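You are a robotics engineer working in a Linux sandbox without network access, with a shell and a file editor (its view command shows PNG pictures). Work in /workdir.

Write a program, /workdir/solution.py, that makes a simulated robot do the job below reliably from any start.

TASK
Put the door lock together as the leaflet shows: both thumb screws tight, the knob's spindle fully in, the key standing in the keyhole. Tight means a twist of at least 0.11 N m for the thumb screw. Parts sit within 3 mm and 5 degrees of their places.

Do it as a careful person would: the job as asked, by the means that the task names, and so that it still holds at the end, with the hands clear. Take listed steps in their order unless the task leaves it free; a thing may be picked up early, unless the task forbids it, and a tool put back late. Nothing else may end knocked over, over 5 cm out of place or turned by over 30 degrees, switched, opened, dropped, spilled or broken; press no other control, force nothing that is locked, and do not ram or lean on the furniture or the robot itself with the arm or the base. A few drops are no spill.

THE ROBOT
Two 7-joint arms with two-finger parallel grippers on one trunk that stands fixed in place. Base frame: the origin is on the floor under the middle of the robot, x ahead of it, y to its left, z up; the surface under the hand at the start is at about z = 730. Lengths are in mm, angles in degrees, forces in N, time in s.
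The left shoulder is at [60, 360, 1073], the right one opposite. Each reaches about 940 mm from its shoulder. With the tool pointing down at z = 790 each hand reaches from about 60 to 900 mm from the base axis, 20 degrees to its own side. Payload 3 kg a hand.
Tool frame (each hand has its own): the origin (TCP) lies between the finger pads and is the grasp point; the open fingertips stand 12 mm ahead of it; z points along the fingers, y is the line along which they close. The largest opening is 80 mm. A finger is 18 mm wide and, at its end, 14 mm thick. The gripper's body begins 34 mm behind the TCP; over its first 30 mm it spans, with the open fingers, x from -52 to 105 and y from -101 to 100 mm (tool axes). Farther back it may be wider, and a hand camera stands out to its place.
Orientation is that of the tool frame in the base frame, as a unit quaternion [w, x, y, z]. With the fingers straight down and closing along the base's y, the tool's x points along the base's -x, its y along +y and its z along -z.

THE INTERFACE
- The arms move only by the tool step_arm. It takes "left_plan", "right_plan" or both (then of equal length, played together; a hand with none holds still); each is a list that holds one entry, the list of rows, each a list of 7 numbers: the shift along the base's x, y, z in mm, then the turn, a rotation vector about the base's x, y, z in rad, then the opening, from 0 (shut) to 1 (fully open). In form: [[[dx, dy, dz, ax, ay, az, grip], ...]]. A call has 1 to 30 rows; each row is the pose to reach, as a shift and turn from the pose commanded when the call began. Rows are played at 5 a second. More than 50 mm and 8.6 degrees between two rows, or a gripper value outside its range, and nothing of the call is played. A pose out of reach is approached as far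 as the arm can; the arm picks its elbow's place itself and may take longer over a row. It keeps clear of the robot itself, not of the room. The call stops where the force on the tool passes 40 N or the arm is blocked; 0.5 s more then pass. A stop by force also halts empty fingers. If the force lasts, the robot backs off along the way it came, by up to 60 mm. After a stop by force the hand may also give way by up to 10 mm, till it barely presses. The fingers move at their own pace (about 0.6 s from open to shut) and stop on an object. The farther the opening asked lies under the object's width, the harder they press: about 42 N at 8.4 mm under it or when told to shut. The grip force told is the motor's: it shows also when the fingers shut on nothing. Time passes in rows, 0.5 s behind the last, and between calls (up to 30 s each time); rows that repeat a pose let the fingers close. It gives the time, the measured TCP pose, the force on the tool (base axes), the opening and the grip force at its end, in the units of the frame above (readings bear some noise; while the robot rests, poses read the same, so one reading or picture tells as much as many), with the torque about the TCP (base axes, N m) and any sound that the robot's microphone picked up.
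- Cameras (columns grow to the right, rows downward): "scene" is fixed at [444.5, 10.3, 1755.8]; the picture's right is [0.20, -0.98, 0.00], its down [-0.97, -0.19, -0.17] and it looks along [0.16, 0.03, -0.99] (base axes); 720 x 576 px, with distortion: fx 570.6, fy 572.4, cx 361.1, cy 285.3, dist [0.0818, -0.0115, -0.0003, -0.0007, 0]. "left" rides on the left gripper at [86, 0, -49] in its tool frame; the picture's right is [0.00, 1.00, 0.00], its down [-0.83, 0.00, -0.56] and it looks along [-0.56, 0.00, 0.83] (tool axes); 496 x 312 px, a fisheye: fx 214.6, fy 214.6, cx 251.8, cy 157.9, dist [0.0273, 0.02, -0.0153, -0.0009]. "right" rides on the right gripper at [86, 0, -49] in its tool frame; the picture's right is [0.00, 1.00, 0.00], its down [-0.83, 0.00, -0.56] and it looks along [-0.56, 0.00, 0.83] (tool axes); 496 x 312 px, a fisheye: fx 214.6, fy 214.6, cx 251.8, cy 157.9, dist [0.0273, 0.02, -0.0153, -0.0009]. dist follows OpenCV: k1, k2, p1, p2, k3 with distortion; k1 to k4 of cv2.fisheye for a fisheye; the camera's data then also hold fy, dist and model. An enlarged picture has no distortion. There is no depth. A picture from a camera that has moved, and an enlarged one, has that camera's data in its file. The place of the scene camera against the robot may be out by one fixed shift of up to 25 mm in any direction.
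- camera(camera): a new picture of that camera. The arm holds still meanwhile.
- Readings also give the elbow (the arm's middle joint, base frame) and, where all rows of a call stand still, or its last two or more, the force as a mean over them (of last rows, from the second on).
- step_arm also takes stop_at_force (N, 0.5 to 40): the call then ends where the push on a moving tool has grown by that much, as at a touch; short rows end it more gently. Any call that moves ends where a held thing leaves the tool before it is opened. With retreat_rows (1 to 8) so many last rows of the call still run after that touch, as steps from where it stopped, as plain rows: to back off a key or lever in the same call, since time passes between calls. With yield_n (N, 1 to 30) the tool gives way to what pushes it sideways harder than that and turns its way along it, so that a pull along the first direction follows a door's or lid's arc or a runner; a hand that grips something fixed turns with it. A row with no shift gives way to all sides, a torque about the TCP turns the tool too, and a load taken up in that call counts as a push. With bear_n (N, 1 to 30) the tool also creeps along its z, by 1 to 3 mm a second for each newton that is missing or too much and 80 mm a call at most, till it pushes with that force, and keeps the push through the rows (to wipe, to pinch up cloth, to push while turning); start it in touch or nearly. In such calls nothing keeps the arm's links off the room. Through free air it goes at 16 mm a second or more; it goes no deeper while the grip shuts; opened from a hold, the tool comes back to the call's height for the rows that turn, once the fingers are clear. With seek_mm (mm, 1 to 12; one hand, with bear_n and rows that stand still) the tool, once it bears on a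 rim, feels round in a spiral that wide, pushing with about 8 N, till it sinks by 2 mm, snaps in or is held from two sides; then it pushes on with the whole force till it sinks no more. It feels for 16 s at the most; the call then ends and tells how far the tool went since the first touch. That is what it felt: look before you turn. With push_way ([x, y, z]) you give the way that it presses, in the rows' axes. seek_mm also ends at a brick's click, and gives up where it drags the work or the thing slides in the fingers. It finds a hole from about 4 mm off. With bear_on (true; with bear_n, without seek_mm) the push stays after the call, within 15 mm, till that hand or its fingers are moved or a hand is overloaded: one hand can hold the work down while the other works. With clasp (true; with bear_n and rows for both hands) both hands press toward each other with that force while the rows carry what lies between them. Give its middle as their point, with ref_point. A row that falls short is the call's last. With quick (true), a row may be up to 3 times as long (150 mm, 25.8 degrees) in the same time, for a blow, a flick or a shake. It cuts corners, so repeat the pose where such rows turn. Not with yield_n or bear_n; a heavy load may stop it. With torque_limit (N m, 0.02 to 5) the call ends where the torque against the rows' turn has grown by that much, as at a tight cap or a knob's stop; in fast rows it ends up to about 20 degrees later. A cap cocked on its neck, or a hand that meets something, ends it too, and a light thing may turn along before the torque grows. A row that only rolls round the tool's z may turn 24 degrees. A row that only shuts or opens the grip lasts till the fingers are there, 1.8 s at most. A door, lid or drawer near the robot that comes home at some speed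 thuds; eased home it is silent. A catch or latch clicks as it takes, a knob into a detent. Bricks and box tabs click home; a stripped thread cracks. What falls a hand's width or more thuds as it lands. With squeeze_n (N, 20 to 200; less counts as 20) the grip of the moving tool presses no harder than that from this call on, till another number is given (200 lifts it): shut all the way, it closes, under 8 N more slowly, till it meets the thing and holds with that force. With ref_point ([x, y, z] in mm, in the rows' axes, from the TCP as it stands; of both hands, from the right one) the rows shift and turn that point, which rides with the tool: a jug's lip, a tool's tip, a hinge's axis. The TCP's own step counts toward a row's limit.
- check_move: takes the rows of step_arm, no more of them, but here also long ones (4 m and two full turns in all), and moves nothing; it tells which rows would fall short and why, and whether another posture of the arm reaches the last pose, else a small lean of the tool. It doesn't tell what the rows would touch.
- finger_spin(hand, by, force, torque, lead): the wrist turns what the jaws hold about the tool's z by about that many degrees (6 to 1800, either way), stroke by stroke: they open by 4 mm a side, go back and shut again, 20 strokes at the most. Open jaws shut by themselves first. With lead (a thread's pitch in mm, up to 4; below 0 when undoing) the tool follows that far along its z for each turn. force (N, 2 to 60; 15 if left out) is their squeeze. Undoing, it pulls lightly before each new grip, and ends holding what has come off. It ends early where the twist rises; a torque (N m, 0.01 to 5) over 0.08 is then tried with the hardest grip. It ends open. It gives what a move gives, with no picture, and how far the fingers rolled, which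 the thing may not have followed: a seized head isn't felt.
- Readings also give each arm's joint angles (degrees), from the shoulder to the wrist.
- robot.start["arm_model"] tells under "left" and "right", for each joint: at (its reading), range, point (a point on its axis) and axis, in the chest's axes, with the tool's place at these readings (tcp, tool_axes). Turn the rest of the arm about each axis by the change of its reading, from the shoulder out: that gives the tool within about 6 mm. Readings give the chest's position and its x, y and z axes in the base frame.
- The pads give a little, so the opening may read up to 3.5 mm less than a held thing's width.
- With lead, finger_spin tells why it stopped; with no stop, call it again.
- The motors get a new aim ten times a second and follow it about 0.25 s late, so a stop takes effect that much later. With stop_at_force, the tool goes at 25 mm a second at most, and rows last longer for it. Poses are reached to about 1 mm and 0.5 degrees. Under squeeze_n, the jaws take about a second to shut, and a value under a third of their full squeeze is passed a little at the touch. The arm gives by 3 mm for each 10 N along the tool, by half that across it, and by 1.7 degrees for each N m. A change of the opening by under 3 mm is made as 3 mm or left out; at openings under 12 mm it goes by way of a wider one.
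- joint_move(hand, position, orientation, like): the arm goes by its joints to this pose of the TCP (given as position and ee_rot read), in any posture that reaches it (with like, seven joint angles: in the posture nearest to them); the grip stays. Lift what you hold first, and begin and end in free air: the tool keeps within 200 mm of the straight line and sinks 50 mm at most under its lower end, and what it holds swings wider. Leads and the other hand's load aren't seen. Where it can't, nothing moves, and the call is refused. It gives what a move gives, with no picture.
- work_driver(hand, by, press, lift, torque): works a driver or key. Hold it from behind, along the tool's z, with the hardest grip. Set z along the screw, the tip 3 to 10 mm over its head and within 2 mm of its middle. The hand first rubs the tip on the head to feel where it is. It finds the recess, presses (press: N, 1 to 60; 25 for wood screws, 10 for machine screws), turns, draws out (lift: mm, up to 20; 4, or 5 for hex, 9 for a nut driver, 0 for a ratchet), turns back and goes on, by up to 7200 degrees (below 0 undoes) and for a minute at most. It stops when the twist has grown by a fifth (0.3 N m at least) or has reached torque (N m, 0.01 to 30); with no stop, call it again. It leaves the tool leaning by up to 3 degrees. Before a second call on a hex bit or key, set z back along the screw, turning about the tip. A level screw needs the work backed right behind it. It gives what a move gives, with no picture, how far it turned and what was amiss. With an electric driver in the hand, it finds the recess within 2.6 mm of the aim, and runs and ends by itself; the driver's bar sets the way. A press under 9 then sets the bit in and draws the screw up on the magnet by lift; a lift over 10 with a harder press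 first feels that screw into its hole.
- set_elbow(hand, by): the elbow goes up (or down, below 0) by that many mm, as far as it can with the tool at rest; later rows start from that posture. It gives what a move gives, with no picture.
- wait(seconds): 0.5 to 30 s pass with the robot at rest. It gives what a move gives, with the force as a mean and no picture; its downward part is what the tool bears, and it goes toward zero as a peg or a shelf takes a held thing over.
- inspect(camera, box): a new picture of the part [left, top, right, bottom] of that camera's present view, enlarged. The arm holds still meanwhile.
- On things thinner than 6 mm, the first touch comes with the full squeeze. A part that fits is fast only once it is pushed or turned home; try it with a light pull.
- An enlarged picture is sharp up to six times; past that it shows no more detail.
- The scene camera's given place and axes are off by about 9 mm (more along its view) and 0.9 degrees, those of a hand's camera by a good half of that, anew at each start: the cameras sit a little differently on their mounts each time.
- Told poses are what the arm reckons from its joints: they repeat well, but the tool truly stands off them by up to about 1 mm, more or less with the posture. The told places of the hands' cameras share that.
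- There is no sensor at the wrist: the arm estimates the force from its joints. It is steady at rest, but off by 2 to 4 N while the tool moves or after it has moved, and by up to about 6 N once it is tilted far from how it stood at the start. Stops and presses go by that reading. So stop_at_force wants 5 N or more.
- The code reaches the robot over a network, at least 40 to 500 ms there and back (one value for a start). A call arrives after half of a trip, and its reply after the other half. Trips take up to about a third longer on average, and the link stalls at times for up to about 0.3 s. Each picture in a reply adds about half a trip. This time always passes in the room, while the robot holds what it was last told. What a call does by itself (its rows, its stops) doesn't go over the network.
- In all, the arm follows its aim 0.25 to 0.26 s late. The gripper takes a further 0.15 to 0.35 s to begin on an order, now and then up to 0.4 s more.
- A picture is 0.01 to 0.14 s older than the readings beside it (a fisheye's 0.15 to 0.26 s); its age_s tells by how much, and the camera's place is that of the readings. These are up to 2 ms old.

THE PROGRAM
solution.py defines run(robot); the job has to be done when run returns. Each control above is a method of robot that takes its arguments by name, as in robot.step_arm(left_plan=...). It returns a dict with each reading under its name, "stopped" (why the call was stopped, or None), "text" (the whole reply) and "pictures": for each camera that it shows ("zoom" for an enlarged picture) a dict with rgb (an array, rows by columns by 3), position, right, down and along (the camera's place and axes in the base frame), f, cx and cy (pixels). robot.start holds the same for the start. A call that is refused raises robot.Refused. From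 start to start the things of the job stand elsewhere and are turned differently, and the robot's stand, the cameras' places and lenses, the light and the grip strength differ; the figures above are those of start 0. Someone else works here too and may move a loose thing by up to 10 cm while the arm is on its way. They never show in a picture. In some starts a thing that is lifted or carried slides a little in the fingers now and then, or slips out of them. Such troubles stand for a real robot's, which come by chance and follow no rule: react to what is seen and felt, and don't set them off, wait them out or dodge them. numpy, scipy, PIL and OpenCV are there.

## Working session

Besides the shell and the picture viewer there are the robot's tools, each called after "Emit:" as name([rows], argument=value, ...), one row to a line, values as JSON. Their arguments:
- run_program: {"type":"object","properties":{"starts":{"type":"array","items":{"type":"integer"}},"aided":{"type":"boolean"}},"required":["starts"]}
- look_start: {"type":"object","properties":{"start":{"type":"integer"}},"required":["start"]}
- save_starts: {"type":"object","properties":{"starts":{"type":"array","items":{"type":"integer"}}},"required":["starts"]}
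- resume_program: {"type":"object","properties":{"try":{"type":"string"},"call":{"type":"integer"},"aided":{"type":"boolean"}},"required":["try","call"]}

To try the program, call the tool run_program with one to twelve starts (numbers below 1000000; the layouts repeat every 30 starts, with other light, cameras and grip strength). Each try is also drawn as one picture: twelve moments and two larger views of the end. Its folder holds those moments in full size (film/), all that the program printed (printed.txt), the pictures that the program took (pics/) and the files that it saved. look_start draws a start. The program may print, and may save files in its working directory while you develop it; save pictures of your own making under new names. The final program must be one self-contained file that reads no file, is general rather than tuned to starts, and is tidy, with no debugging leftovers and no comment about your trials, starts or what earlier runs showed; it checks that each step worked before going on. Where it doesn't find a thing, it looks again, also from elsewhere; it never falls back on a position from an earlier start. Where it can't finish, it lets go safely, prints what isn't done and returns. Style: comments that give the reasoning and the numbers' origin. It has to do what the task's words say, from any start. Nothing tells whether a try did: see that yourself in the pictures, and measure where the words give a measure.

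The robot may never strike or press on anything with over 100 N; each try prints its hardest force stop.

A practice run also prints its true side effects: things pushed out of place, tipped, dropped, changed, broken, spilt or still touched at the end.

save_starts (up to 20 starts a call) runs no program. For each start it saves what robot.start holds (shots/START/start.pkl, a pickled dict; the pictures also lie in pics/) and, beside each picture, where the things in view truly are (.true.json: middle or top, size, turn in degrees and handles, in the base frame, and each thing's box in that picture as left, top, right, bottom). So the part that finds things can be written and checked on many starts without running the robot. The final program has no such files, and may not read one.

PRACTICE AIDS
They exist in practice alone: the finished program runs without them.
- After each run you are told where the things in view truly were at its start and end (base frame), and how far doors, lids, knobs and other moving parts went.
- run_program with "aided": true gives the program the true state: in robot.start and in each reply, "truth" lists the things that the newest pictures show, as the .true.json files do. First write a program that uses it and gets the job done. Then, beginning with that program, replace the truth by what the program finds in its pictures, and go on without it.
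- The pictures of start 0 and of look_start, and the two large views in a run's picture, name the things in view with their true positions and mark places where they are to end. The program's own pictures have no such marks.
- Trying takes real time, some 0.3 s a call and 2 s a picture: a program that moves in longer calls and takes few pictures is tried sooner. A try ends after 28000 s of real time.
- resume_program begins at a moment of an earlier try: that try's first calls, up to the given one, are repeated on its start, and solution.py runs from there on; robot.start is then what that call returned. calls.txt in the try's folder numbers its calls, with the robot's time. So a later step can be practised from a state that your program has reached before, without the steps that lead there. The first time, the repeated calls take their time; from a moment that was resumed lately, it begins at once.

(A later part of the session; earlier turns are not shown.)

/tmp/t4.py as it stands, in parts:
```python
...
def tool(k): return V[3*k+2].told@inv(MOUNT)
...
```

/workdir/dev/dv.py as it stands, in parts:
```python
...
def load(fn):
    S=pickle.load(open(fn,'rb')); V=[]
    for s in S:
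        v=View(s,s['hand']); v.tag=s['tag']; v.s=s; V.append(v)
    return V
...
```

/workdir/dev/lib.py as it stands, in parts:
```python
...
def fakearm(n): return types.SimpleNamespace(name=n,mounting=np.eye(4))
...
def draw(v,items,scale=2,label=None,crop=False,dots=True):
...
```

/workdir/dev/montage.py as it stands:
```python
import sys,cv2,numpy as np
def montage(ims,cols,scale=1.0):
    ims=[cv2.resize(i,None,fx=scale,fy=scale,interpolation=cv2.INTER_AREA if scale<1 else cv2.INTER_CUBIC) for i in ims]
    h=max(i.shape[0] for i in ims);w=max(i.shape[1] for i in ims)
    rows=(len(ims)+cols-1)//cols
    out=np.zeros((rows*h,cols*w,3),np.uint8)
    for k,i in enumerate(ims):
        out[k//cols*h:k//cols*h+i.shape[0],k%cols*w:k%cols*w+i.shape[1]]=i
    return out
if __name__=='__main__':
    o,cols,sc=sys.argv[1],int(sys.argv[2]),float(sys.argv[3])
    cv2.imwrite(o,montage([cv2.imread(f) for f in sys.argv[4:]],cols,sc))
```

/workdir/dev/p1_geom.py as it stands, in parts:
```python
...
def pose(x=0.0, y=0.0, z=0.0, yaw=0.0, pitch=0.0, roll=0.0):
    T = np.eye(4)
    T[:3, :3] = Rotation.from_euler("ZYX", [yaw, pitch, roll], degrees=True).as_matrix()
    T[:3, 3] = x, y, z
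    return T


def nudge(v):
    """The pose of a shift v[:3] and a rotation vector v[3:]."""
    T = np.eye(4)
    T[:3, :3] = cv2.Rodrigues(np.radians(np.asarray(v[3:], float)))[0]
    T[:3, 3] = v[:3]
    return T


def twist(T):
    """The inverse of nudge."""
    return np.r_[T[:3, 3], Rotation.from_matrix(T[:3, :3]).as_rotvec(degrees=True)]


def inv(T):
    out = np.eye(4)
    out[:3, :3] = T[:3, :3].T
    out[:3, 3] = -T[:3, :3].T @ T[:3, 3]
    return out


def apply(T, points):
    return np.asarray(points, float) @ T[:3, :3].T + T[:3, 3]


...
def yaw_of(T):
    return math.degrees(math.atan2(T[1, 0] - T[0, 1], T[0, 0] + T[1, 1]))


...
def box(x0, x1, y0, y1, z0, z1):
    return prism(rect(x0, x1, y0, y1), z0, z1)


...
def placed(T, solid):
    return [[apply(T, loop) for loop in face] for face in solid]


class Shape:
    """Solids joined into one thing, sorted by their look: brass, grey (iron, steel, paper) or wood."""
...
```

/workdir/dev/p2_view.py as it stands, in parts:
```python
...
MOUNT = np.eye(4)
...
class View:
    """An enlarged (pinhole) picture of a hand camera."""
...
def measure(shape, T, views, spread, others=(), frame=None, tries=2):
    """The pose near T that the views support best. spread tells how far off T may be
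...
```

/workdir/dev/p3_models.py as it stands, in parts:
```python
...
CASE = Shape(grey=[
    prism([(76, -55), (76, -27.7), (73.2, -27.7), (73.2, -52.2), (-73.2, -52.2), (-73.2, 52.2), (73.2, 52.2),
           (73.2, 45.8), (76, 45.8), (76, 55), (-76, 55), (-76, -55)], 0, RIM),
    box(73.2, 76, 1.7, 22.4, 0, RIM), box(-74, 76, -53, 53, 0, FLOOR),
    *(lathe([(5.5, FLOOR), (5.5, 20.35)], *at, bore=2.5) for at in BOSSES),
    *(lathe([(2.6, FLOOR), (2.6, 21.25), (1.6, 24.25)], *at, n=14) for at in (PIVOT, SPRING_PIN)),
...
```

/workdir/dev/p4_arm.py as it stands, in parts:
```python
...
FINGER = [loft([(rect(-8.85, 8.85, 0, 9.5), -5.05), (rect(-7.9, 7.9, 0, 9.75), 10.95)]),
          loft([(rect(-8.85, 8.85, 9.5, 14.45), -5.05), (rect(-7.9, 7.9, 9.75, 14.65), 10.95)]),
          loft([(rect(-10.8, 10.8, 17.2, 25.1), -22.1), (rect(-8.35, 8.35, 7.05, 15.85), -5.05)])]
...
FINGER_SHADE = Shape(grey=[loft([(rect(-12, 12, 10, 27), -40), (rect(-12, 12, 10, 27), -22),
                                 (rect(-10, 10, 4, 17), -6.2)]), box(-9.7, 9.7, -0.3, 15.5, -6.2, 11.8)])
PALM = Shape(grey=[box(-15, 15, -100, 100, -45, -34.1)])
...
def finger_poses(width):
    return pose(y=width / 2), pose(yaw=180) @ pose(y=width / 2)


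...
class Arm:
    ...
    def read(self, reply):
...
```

Emit:
run_program(starts=[0,3,8,13], aided=true)

```text
start 0: the program ran to its end; ended at 91 s after 41 calls; force stops 0; side effects: none; picture: runs/014_start0/film.png
truly, at the start (base frame, mm): lock case middle [726.0, 135.0, 742.0], turned -68.0 degrees; dead bolt middle [623.0, 333.0, 737.0], turned -72.0 degrees; latch bolt middle [714.0, 416.0, 737.0], turned 72.0 degrees; square-holed follower middle [616.0, 204.0, 739.0], turned 152.0 degrees; latch spring middle [756.0, -12.0, 737.0], turned 150.0 degrees; lock lever middle [829.0, 402.0, 751.0], turned -4.0 degrees; lock lever middle [825.0, 347.0, 751.0], turned -4.0 degrees; lock lever middle [822.0, 293.0, 751.0], turned -4.0 degrees; lock cover middle [792.0, -136.0, 755.0], turned 177.0 degrees; door knob middle [570.0, -193.0, 767.0], turned -126.0 degrees; iron key middle [649.0, -187.0, 774.0], turned -90.0 degrees; thumb screw middle [648.0, -97.0, 767.0], turned -90.0 degrees; thumb screw middle [648.0, -142.0, 767.0], turned -90.0 degrees; screw holder middle [649.0, -172.0, 748.0], turned -90.0 degrees; cover holder middle [775.0, -149.0, 739.0], turned -78.0 degrees; lever holder middle [829.0, 347.0, 740.0], turned -94.0 degrees
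truly, at the end (base frame, mm): lock case middle [726.0, 135.0, 742.0], turned -68.0 degrees; dead bolt middle [623.0, 333.0, 737.0], turned -72.0 degrees; latch bolt middle [714.0, 416.0, 737.0], turned 72.0 degrees; square-holed follower middle [616.0, 204.0, 739.0], turned 152.0 degrees; latch spring middle [756.0, -12.0, 737.0], turned 150.0 degrees; lock lever middle [829.0, 402.0, 751.0], turned -4.0 degrees; lock lever middle [825.0, 347.0, 751.0], turned -4.0 degrees; lock lever middle [822.0, 293.0, 751.0], turned -4.0 degrees; lock cover middle [792.0, -136.0, 755.0], turned 177.0 degrees; door knob middle [570.0, -193.0, 767.0], turned -126.0 degrees; iron key middle [649.0, -187.0, 774.0], turned -90.0 degrees; thumb screw middle [648.0, -97.0, 767.0], turned -90.0 degrees; thumb screw middle [648.0, -142.0, 767.0], turned -90.0 degrees
left 0 0 50 [677. 152. 856.] 111
None [-0.3 -0.1 -0.1 -0.2  0.4 -0.1] 2.5 45
left -90 15 70 [727. 138. 873.] 102
None [-0.  -0.3  0.3  0.  -0.3  0.2] -71.0 -45
left -180 34 90 [684. 149. 867.] 21
None [ 0.3  0.  -0.2  0.  -0.1 -0. ] -117.4 -135
left -90 34 90 [712.  93. 867.] 85
None [-0.5  0.1 -0.5  0.   0.3 -0.1] -57.2 -41
left 0 34 90 [768. 121. 867.] -71
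left 90 15 70 [725. 132. 873.] 21
None [-0.4  0.   0.2 -0.  -0.2 -0.1] 74.5 135
left 0 -10 35 [647. 162. 830.] 111
None [-0.2 -0.8 -0.2 -0.   0.   0.2] 3.5 45
right 0 0 50 [684. 104. 856.] 29
None [ 0.2  0.   0.4 -0.  -0.4 -0.1] 2.4 -45
right 90 15 70 [728. 133. 873.] -24
right 180 34 90 [691. 109. 867.] 21
None [ 0.8 -0.7 -0.6 -0.1  0.3  0.1] -142.4 135
right 90 34 90 [700. 170. 867.] -39
right 0 34 90 [761. 161. 867.] -198
right -90 15 70 [724. 137. 873.] -24
right 0 -10 35 [659.  86. 830.] 93
None [-0.1  0.1 -0.  -0.2 -0.1 -0.2] 1.1 -45

start 3: the program ran to its end; ended at 99 s after 44 calls; force stops 0; side effects: none; picture: runs/014_start3/film.png
truly, at the start (base frame, mm): lock case middle [728.0, 76.0, 742.0], turned -2.0 degrees; dead bolt middle [644.0, 469.0, 737.0], turned -39.0 degrees; latch bolt middle [603.0, 21.0, 737.0], turned 84.0 degrees; square-holed follower middle [648.0, 335.0, 739.0], turned 119.0 degrees; latch spring middle [568.0, 269.0, 737.0], turned 79.0 degrees; lock lever middle [781.0, 307.0, 751.0], turned -13.0 degrees; lock lever middle [769.0, 253.0, 751.0], turned -13.0 degrees; lock lever middle [757.0, 200.0, 751.0], turned -13.0 degrees; lock cover middle [763.0, -267.0, 737.0], turned -4.0 degrees; door knob middle [685.0, -395.0, 767.0], turned 60.0 degrees; iron key middle [626.0, -227.0, 774.0], turned -82.0 degrees; thumb screw middle [614.0, -138.0, 767.0], turned -82.0 degrees; thumb screw middle [620.0, -182.0, 767.0], turned -82.0 degrees; screw holder middle [624.0, -212.0, 748.0], turned -82.0 degrees; cover holder middle [791.0, -138.0, 739.0], turned -107.0 degrees; lever holder middle [772.0, 253.0, 740.0], turned -103.0 degrees
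truly, at the end (base frame, mm): lock case middle [728.0, 76.0, 742.0], turned -2.0 degrees; dead bolt middle [644.0, 469.0, 737.0], turned -39.0 degrees; latch bolt middle [603.0, 21.0, 737.0], turned 84.0 degrees; square-holed follower middle [648.0, 335.0, 739.0], turned 119.0 degrees; latch spring middle [568.0, 269.0, 737.0], turned 79.0 degrees; lock lever middle [781.0, 307.0, 751.0], turned -13.0 degrees; lock lever middle [769.0, 253.0, 751.0], turned -13.0 degrees; lock lever middle [757.0, 200.0, 751.0], turned -13.0 degrees; lock cover middle [763.0, -267.0, 737.0], turned -4.0 degrees; door knob middle [685.0, -395.0, 767.0], turned 60.0 degrees; iron key middle [626.0, -227.0, 774.0], turned -82.0 degrees; thumb screw middle [614.0, -138.0, 767.0], turned -82.0 degrees; thumb screw middle [620.0, -182.0, 767.0], turned -82.0 degrees; screw holder middle [624.0, -212.0, 748.0], turned -82.0 degrees
left 0 0 50 [680.  96. 856.] 111
None [-0.6 -0.5  0.3  0.   0.1 -0.3] -0.1 45
left -90 15 70 [729.  79. 873.] 79
None [-0.6 -0.7 -0.4 -0.   0.2  0.2] -73.6 -45
left -180 34 90 [687.  93. 867.] 21
None [ 0.2 -0.4  0.2  0.3 -0.1 -0.2] -128.2 -135
left -90 34 90 [711.  35. 867.] 63
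None [-0.4 -0.3  0.2  0.  -0.3 -0.1] -61.4 -42
left 0 34 90 [769.  59. 867.] -94
left 90 15 70 [727.  73. 873.] 21
None [-0.4  0.5 -0.  -0.3  0.2  0.1] 72.9 135
left 0 -10 35 [652. 108. 830.] 111
None [-0.3 -0.3  0.2  0.3 -0.1 -0. ] -1.0 45
right 0 0 50 [684.  47. 856.] 62
None [ 0.   0.9  0.2  0.2  0.1 -0.2] 3.8 -45
right 90 15 70 [730.  73. 873.] 8
None [-0.4  0.4 -0.5 -0.2 -0.1  0.1] -78.3 45
right 180 34 90 [691.  52. 867.] 21
None [ 0.2  0.2  0.   0.2  0.1 -0.2] -138.3 135
right 90 34 90 [704. 113. 867.] -7
right 0 34 90 [765. 100. 867.] -166
right -90 15 70 [726.  79. 873.] 8
None [-0.5 -0.2  0.1  0.2 -0.2  0. ] 81.3 -135
right 0 -10 35 [659.  31. 830.] 111
None [-0.8 -0.  -0.6  0.2  0.2 -0. ] 2.7 -45

start 8: the program ran to its end; ended at 77 s after 36 calls; force stops 0; side effects: none; picture: runs/014_start8/film.png
truly, at the start (base frame, mm): lock case middle [786.0, 15.0, 742.0], turned 104.0 degrees; dead bolt middle [594.0, 252.0, 737.0], turned -169.0 degrees; latch bolt middle [620.0, 62.0, 737.0], turned 150.0 degrees; square-holed follower middle [685.0, 156.0, 739.0], turned 37.0 degrees; latch spring middle [860.0, -191.0, 737.0], turned -69.0 degrees; lock lever middle [781.0, 282.0, 751.0], turned -8.0 degrees; lock lever middle [773.0, 228.0, 751.0], turned -8.0 degrees; lock lever middle [765.0, 173.0, 751.0], turned -8.0 degrees; lock cover middle [772.0, -311.0, 737.0], turned 167.0 degrees; door knob middle [575.0, -382.0, 767.0], turned -87.0 degrees; iron key middle [627.0, -233.0, 774.0], turned -82.0 degrees; thumb screw middle [614.0, -144.0, 767.0], turned -82.0 degrees; thumb screw middle [621.0, -188.0, 767.0], turned -82.0 degrees; screw holder middle [625.0, -218.0, 748.0], turned -82.0 degrees; cover holder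 middle [770.0, -170.0, 739.0], turned -90.0 degrees; lever holder middle [777.0, 227.0, 740.0], turned -98.0 degrees
truly, at the end (base frame, mm): lock case middle [786.0, 15.0, 742.0], turned 104.0 degrees; dead bolt middle [594.0, 252.0, 737.0], turned -169.0 degrees; latch bolt middle [620.0, 62.0, 737.0], turned 150.0 degrees; square-holed follower middle [685.0, 156.0, 739.0], turned 37.0 degrees; latch spring middle [860.0, -191.0, 737.0], turned -69.0 degrees; lock lever middle [781.0, 282.0, 751.0], turned -8.0 degrees; lock lever middle [773.0, 228.0, 751.0], turned -8.0 degrees; lock lever middle [765.0, 173.0, 751.0], turned -8.0 degrees; lock cover middle [772.0, -311.0, 737.0], turned 167.0 degrees; door knob middle [575.0, -382.0, 767.0], turned -87.0 degrees; iron key middle [627.0, -233.0, 774.0], turned -82.0 degrees; thumb screw middle [614.0, -144.0, 767.0], turned -82.0 degrees; thumb screw middle [621.0, -188.0, 767.0], turned -82.0 degrees; screw holder middle [625.0, -218.0, 748.0], turned -82.0 degrees
left 0 0 50 [739.  37. 856.] 55
None [-0.1 -0.1 -0.  -0.5  0.3 -0.3] 3.0 45
left -90 15 70 [787.  18. 873.] 1
left -180 34 90 [746.  34. 867.] 21
None [-0.7 -0.1 -0.4  0.2 -0.3  0.5] -138.8 -135
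left -90 34 90 [767. -25. 867.] -14
left 0 34 90 [826.  -4. 867.] -172
left 90 15 70 [785.  12. 873.] 1
left 0 -10 35 [711.  51. 830.] 111
None [-0.2  0.2  0.5 -0.   0.  -0.2] 3.1 45
right 0 0 50 [740.  -9. 856.] 42
None [ 0.1 -0.6 -0.4 -0.1 -0.   0.1] 3.8 -45
right 90 15 70 [787.  12. 873.] -12
right 180 34 90 [747.  -5. 867.] 21
None [-0.4 -0.3  0.3  0.1 -0.1 -0.1] -139.3 135
right 90 34 90 [766.  54. 867.] -27
right 0 34 90 [825.  35. 867.] -185
right -90 15 70 [785.  18. 873.] -12
right 0 -10 35 [712. -23. 830.] 105
None [-0.7  0.2  0.2 -0.  -0.2  0.1] 4.4 -45

start 13: the program ran to its end; ended at 90 s after 39 calls; force stops 0; side effects: none; picture: runs/014_start13/film.png
truly, at the start (base frame, mm): lock case middle [796.0, 158.0, 742.0], turned 2.0 degrees; dead bolt middle [642.0, 369.0, 737.0], turned -64.0 degrees; latch bolt middle [756.0, 340.0, 737.0], turned -82.0 degrees; square-holed follower middle [824.0, 3.0, 739.0], turned 12.0 degrees; latch spring middle [751.0, -16.0, 737.0], turned -129.0 degrees; lock lever middle [856.0, 413.0, 751.0], turned -3.0 degrees; lock lever middle [853.0, 358.0, 751.0], turned -3.0 degrees; lock lever middle [850.0, 304.0, 751.0], turned -3.0 degrees; lock cover middle [831.0, -208.0, 753.0], turned 140.0 degrees; door knob middle [688.0, -347.0, 767.0], turned 145.0 degrees; iron key middle [620.0, -136.0, 774.0], turned -87.0 degrees; thumb screw middle [616.0, -46.0, 767.0], turned -87.0 degrees; thumb screw middle [618.0, -91.0, 767.0], turned -87.0 degrees; screw holder middle [620.0, -121.0, 748.0], turned -87.0 degrees; cover holder middle [830.0, -148.0, 739.0], turned -93.0 degrees
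truly, at the end (base frame, mm): lock case middle [796.0, 158.0, 742.0], turned 2.0 degrees; dead bolt middle [642.0, 369.0, 737.0], turned -64.0 degrees; latch bolt middle [756.0, 340.0, 737.0], turned -82.0 degrees; square-holed follower middle [824.0, 3.0, 739.0], turned 12.0 degrees; latch spring middle [751.0, -16.0, 737.0], turned -129.0 degrees; lock lever middle [856.0, 413.0, 751.0], turned -3.0 degrees; lock lever middle [853.0, 358.0, 751.0], turned -3.0 degrees; lock lever middle [850.0, 304.0, 751.0], turned -3.0 degrees; lock cover middle [831.0, -208.0, 753.0], turned 140.0 degrees; door knob middle [688.0, -347.0, 767.0], turned 145.0 degrees; iron key middle [620.0, -136.0, 774.0], turned -87.0 degrees; thumb screw middle [616.0, -46.0, 767.0], turned -87.0 degrees; thumb screw middle [618.0, -91.0, 767.0], turned -87.0 degrees
left 0 0 50 [746. 172. 856.] 96
None [-0.5 -0.3 -0.1  0.1 -0.1 -0.2] -0.7 45
left -90 15 70 [797. 161. 873.] 42
None [ 0.3 -0.4 -0.1 -0.1 -0.2  0. ] -76.6 -45
left -180 34 90 [754. 170. 867.] 21
None [-0.1  0.3  0.3  0.2 -0.  -0. ] -138.1 -135
left -90 34 90 [784. 116. 867.] 26
None [-0.1 -0.5  0.5 -0.3  0.2  0.2] -66.6 -42
left 0 34 90 [838. 146. 867.] -131
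left 90 15 70 [795. 155. 873.] 21
None [ 0.4 -0.4  0.3 -0.4 -0.1 -0.1] 75.8 135
left 0 -10 35 [716. 180. 830.] 111
None [-0.5  0.5 -0.1  0.4 -0.   0.2] -1.9 45
right 0 0 50 [753. 128. 856.] -41
right 90 15 70 [798. 155. 873.] -95
right 180 34 90 [760. 133. 867.] 21
None [ 0.1 -0.1 -0.1  0.2  0.3  0. ] -163.1 135
right 90 34 90 [771. 194. 867.] -108
right 0 34 90 [832. 183. 867.] -268
right -90 15 70 [794. 161. 873.] -95
right 0 -10 35 [728. 110. 830.] 22
None [-0.6  0.1  0.2 -0.3 -0.2 -0.4] -4.5 -45
```

```bash
cd /workdir
cat > dev/t1.py <<'E'
exec(open('/workdir/dev/lib.py').read())
def fingers(width): return Shape(grey=[placed(T,s) for T in finger_poses(width) for s in FINGER]+[box(-15,15,-100,100,-45,-34.1)])
def solve(arm,obs,T0):
    # obs: (view, fit, frame, moving)
    old=arm.mounting
    roots=[]
    for v,f,fr,mv in obs:
        floor=np.diag(np.square([.15,.15,.15,.05,.05,.05] if mv else [.05,.05,.05,.03,.03,.03]))
        roots.append(np.linalg.cholesky(np.linalg.inv(np.linalg.inv(f.information+1e-3*np.eye(6))+floor)).T)
    def res(x):
        r=[x[:6]/[4,4,7,.35,.35,.35],x[6:]/[50,50,50,.15,.15,20]]
        for (v,f,fr,mv),root in zip(obs,roots):
            T=pose(*T0[:3,3])@nudge(x[6:])@pose(yaw=yaw_of(T0)) if mv else np.eye(4)
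            seen=v.told@old@inv(v.told@nudge(x[:6]))@T
            r.append(root@twist(inv(fr)@seen@inv(f.T)@fr))
        return np.concatenate(r)
    s=least_squares(res,np.r_[twist(old),np.zeros(6)],loss='soft_l1')
    return s.x,np.sqrt(np.diag(np.linalg.inv(s.jac.T@s.jac))),s.fun[12:].reshape(-1,6)
ims=[]
for n in map(int,sys.argv[1:]):
    D=pickle.load(open(f'runs/014_start{n}/cal.pkl','rb')); C=D['case']
    for h,name in enumerate(('left','right')):
        arm=fakearm(name); PV=[];CV=[]
        for p in D[name]:
            v=View(p,arm); v.w=p['width']
            if p['tag']=='pads': v.told=MOUNT; PV.append(v)
            else: v.blockers=[(PALM,v.tool),*((FINGER_SHADE,v.tool@T) for T in finger_poses(v.w))]; CV.append(v)
        t=time.time()
        for spread in ((3.5,3.5,7,.3,.3,.3),(1,1,1.5,.3,.3,.3)):
            po=[(v,measure(fingers(v.w),np.eye(4),[v],spread,frame=MOUNT),MOUNT,False) for v in PV]
            x,sd,r=solve(arm,po,C); arm.mounting=nudge(x[:6])
            print(n,name,'pads',x[:6],sd[:6],[round(o[1].support,2) for o in po],round(time.time()-t,1))
        print(r)
        fr=pose(*apply(C,CASE.middle))
        co=[(v,measure(CASE,C,[v],(2,2,2,.5,.5,1)),fr,True) for v in CV]
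        x,sd,r=solve(arm,co,C); print('   case',x,sd[:6],[round(o[1].support,2) for o in co]); 
        xc=x
        x,sd,r=solve(arm,co+po,C); print('   both',x,sd[:6]); print(r)
        print('   pad place by case calib', twist(MOUNT@nudge(xc[:6])@inv(arm.mounting)@inv(MOUNT)))
        ims.append(draw(PV[1],[(fingers(PV[1].w),np.eye(4))],1))
cv2.imwrite('out/a.png',montage(ims,4))
E
python3 dev/t1.py 0 3
```

```text
0 left pads [ 4.05 -4.16 -2.85  0.05  0.06 -0.1 ] [0.52 0.43 0.24 0.27 0.24 0.19] [np.float64(0.36), np.float64(0.51), np.float64(0.63)] 0.3
0 left pads [ 4.04 -4.19 -2.89  0.05  0.06 -0.14] [0.54 0.43 0.23 0.27 0.23 0.19] [np.float64(0.41), np.float64(0.52), np.float64(0.63)] 0.4
[[ 0.23  0.22  0.54 -0.01 -0.1  -0.02]
 [ 0.25 -0.03 -0.22 -0.02  0.05  0.02]
 [-0.36 -0.19 -0.42 -0.01  0.02  0.03]]
   case [ 4.03 -4.31 -3.18 -0.15  0.07 -0.07  0.27  0.22  0.28  0.02  0.03 -0.01] [0.65 0.56 0.45 0.13 0.16 0.23] [np.float64(0.78), np.float64(0.75), np.float64(0.84), np.float64(0.84), np.float64(0.84), np.float64(0.8)]
   both [ 3.99 -4.61 -2.84 -0.2   0.08 -0.17  0.32  0.24  0.   -0.    0.03  0.09] [0.31 0.21 0.14 0.07 0.08 0.15]
[[-0.23 -0.56  0.36 -0.03  0.16  0.27]
 [ 0.6   0.13 -0.1  -0.   -0.25 -0.06]
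 [-0.19  0.6  -0.11 -0.12 -0.24 -0.2 ]
 [ 0.18 -0.31 -0.33  0.2  -0.1  -0.07]
 [-0.14  0.09  0.74 -0.2   0.29  0.06]
 [-0.23  0.15  0.03 -0.05  0.18  0.32]
 [ 0.22  0.19  0.66  0.34 -0.19 -0.02]
 [ 0.26 -0.08 -0.14  0.32 -0.03  0.02]
 [-0.33 -0.3  -0.43  0.33 -0.04  0.03]]
   pad place by case calib [ 0.1  -0.04 -0.48 -0.05 -0.2   0.05]
0 right pads [ 1.21 -2.79  1.97  0.06 -0.03 -0.02] [0.48 0.39 0.2  0.26 0.22 0.17] [np.float64(0.51), np.float64(0.62), np.float64(0.64)] 0.3
0 right pads [ 1.23 -2.79  1.95  0.07 -0.04 -0.03] [0.49 0.4  0.22 0.26 0.22 0.17] [np.float64(0.43), np.float64(0.6), np.float64(0.63)] 0.4
[[-0.13  0.49  0.45 -0.03 -0.09 -0.03]
 [ 0.01 -0.1  -0.02 -0.   -0.02 -0.02]
 [ 0.1  -0.34 -0.64  0.01 -0.   -0.  ]]
   case [ 0.98 -2.6   0.87  0.17 -0.1  -0.06 -0.42 -0.3   0.49  0.02 -0.    0.28] [0.86 0.82 1.57 0.16 0.21 0.27] [np.float64(0.82), np.float64(0.85), np.float64(0.81)]
   both [ 1.58 -2.61  1.8   0.25 -0.24  0.03 -0.15 -0.11 -0.42 -0.01  0.04  0.18] [0.29 0.21 0.14 0.08 0.08 0.15]
[[ 0.16  0.03  0.54 -0.03 -0.05  0.08]
 [ 0.04  0.29 -0.15 -0.32  0.05 -0.09]
 [-0.25 -0.46 -0.03 -0.04  0.04  0.11]
 [ 0.2   0.56  0.65 -0.22  0.29 -0.15]
 [ 0.13  0.03  0.17 -0.22  0.24 -0.13]
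 [ 0.03 -0.26 -0.43 -0.2   0.26 -0.1 ]]
   pad place by case calib [ 0.53 -0.31 -0.86  0.07  0.1   0.01]
3 left pads [ 2.18  1.62 -2.51 -0.01 -0.02 -0.1 ] [0.55 0.45 0.31 0.29 0.26 0.2 ] [np.float64(0.3), np.float64(0.33), np.float64(0.5)] 0.3
3 left pads [ 2.12  1.67 -2.48 -0.   -0.03 -0.15] [0.56 0.46 0.27 0.29 0.26 0.2 ] [np.float64(0.31), np.float64(0.34), np.float64(0.51)] 0.4
[[ 0.2   0.57 -0.36 -0.02 -0.17 -0.03]
 [ 0.01 -0.13  0.4   0.    0.13  0.06]
 [-0.13 -0.35 -0.03 -0.    0.01  0.02]]
   case [ 2.17  1.81 -2.91 -0.23 -0.1  -0.14  0.84  0.14  0.58  0.03  0.02 -0.21] [0.7  0.56 0.52 0.13 0.17 0.26] [np.float64(0.73), np.float64(0.66), np.float64(0.8), np.float64(0.8), np.float64(0.7), np.float64(0.73)]
   both [ 2.15  1.26 -2.34 -0.33 -0.09 -0.19  0.92  0.14  0.11  0.02 -0.01 -0.16] [0.33 0.23 0.18 0.08 0.09 0.17]
[[-1.74 -0.21 -0.24  0.15  0.46 -0.3 ]
 [ 0.4  -1.07  1.4   0.35 -0.32 -0.02]
 [-0.56  0.26 -0.95 -0.13 -0.4  -0.04]
 [ 0.28  0.07  0.33  0.33 -0.22  0.29]
 [ 1.21  0.17 -0.05 -0.31  0.19  0.28]
 [-0.13  0.63  0.26  0.09  0.39 -0.18]
 [ 0.25  0.44 -0.23  0.31 -0.03 -0.03]
 [ 0.01 -0.34  0.45  0.36  0.24  0.06]
 [-0.15 -0.63 -0.07  0.35  0.09  0.02]]
   pad place by case calib [-0.08 -0.06 -0.77  0.06 -0.22  0.04]
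3 right pads [ 5.56 -0.1  -4.83 -0.    0.02 -0.21] [0.57 0.43 0.25 0.28 0.26 0.22] [np.float64(0.33), np.float64(0.38), np.float64(0.56)] 0.3
3 right pads [ 5.46 -0.11 -4.86 -0.    0.02 -0.36] [0.62 0.43 0.24 0.27 0.26 0.22] [np.float64(0.38), np.float64(0.39), np.float64(0.58)] 0.4
[[ 0.5   0.16 -0.11 -0.01 -0.32 -0.03]
 [ 0.37  0.02  0.41 -0.02  0.07  0.08]
 [-0.66 -0.15 -0.31 -0.03  0.05  0.12]]
   case [ 5.17  0.3  -6.13 -0.17  0.04 -0.56  0.84 -0.56  1.04  0.04  0.02 -0.34] [0.88 0.64 0.69 0.14 0.21 0.36] [np.float64(0.75), np.float64(0.77), np.float64(0.84), np.float64(0.76), np.float64(0.8)]
   both [ 5.41 -0.49 -4.81 -0.26 -0.03 -0.56  1.06 -0.39 -0.16  0.03 -0.01 -0.35] [0.37 0.23 0.17 0.08 0.1  0.18]
[[-1.07 -0.58 -0.92  0.18  0.35 -0.  ]
 [ 0.75  1.45  0.84 -0.45  0.07  0.03]
 [-0.14  0.19 -0.27  0.13 -0.35  0.07]
 [ 2.12 -3.29  1.44  0.26 -0.06 -0.15]
 [-1.3   0.09 -0.02 -0.15  0.13  0.24]
 [ 0.64  0.11  0.01  0.32  0.05  0.04]
 [ 0.5  -0.12  0.45  0.32  0.37  0.13]
 [-0.43 -0.35 -0.35  0.26  0.25  0.18]]
   pad place by case calib [ 0.21 -0.13 -1.55  0.1  -0.17 -0.17]
```

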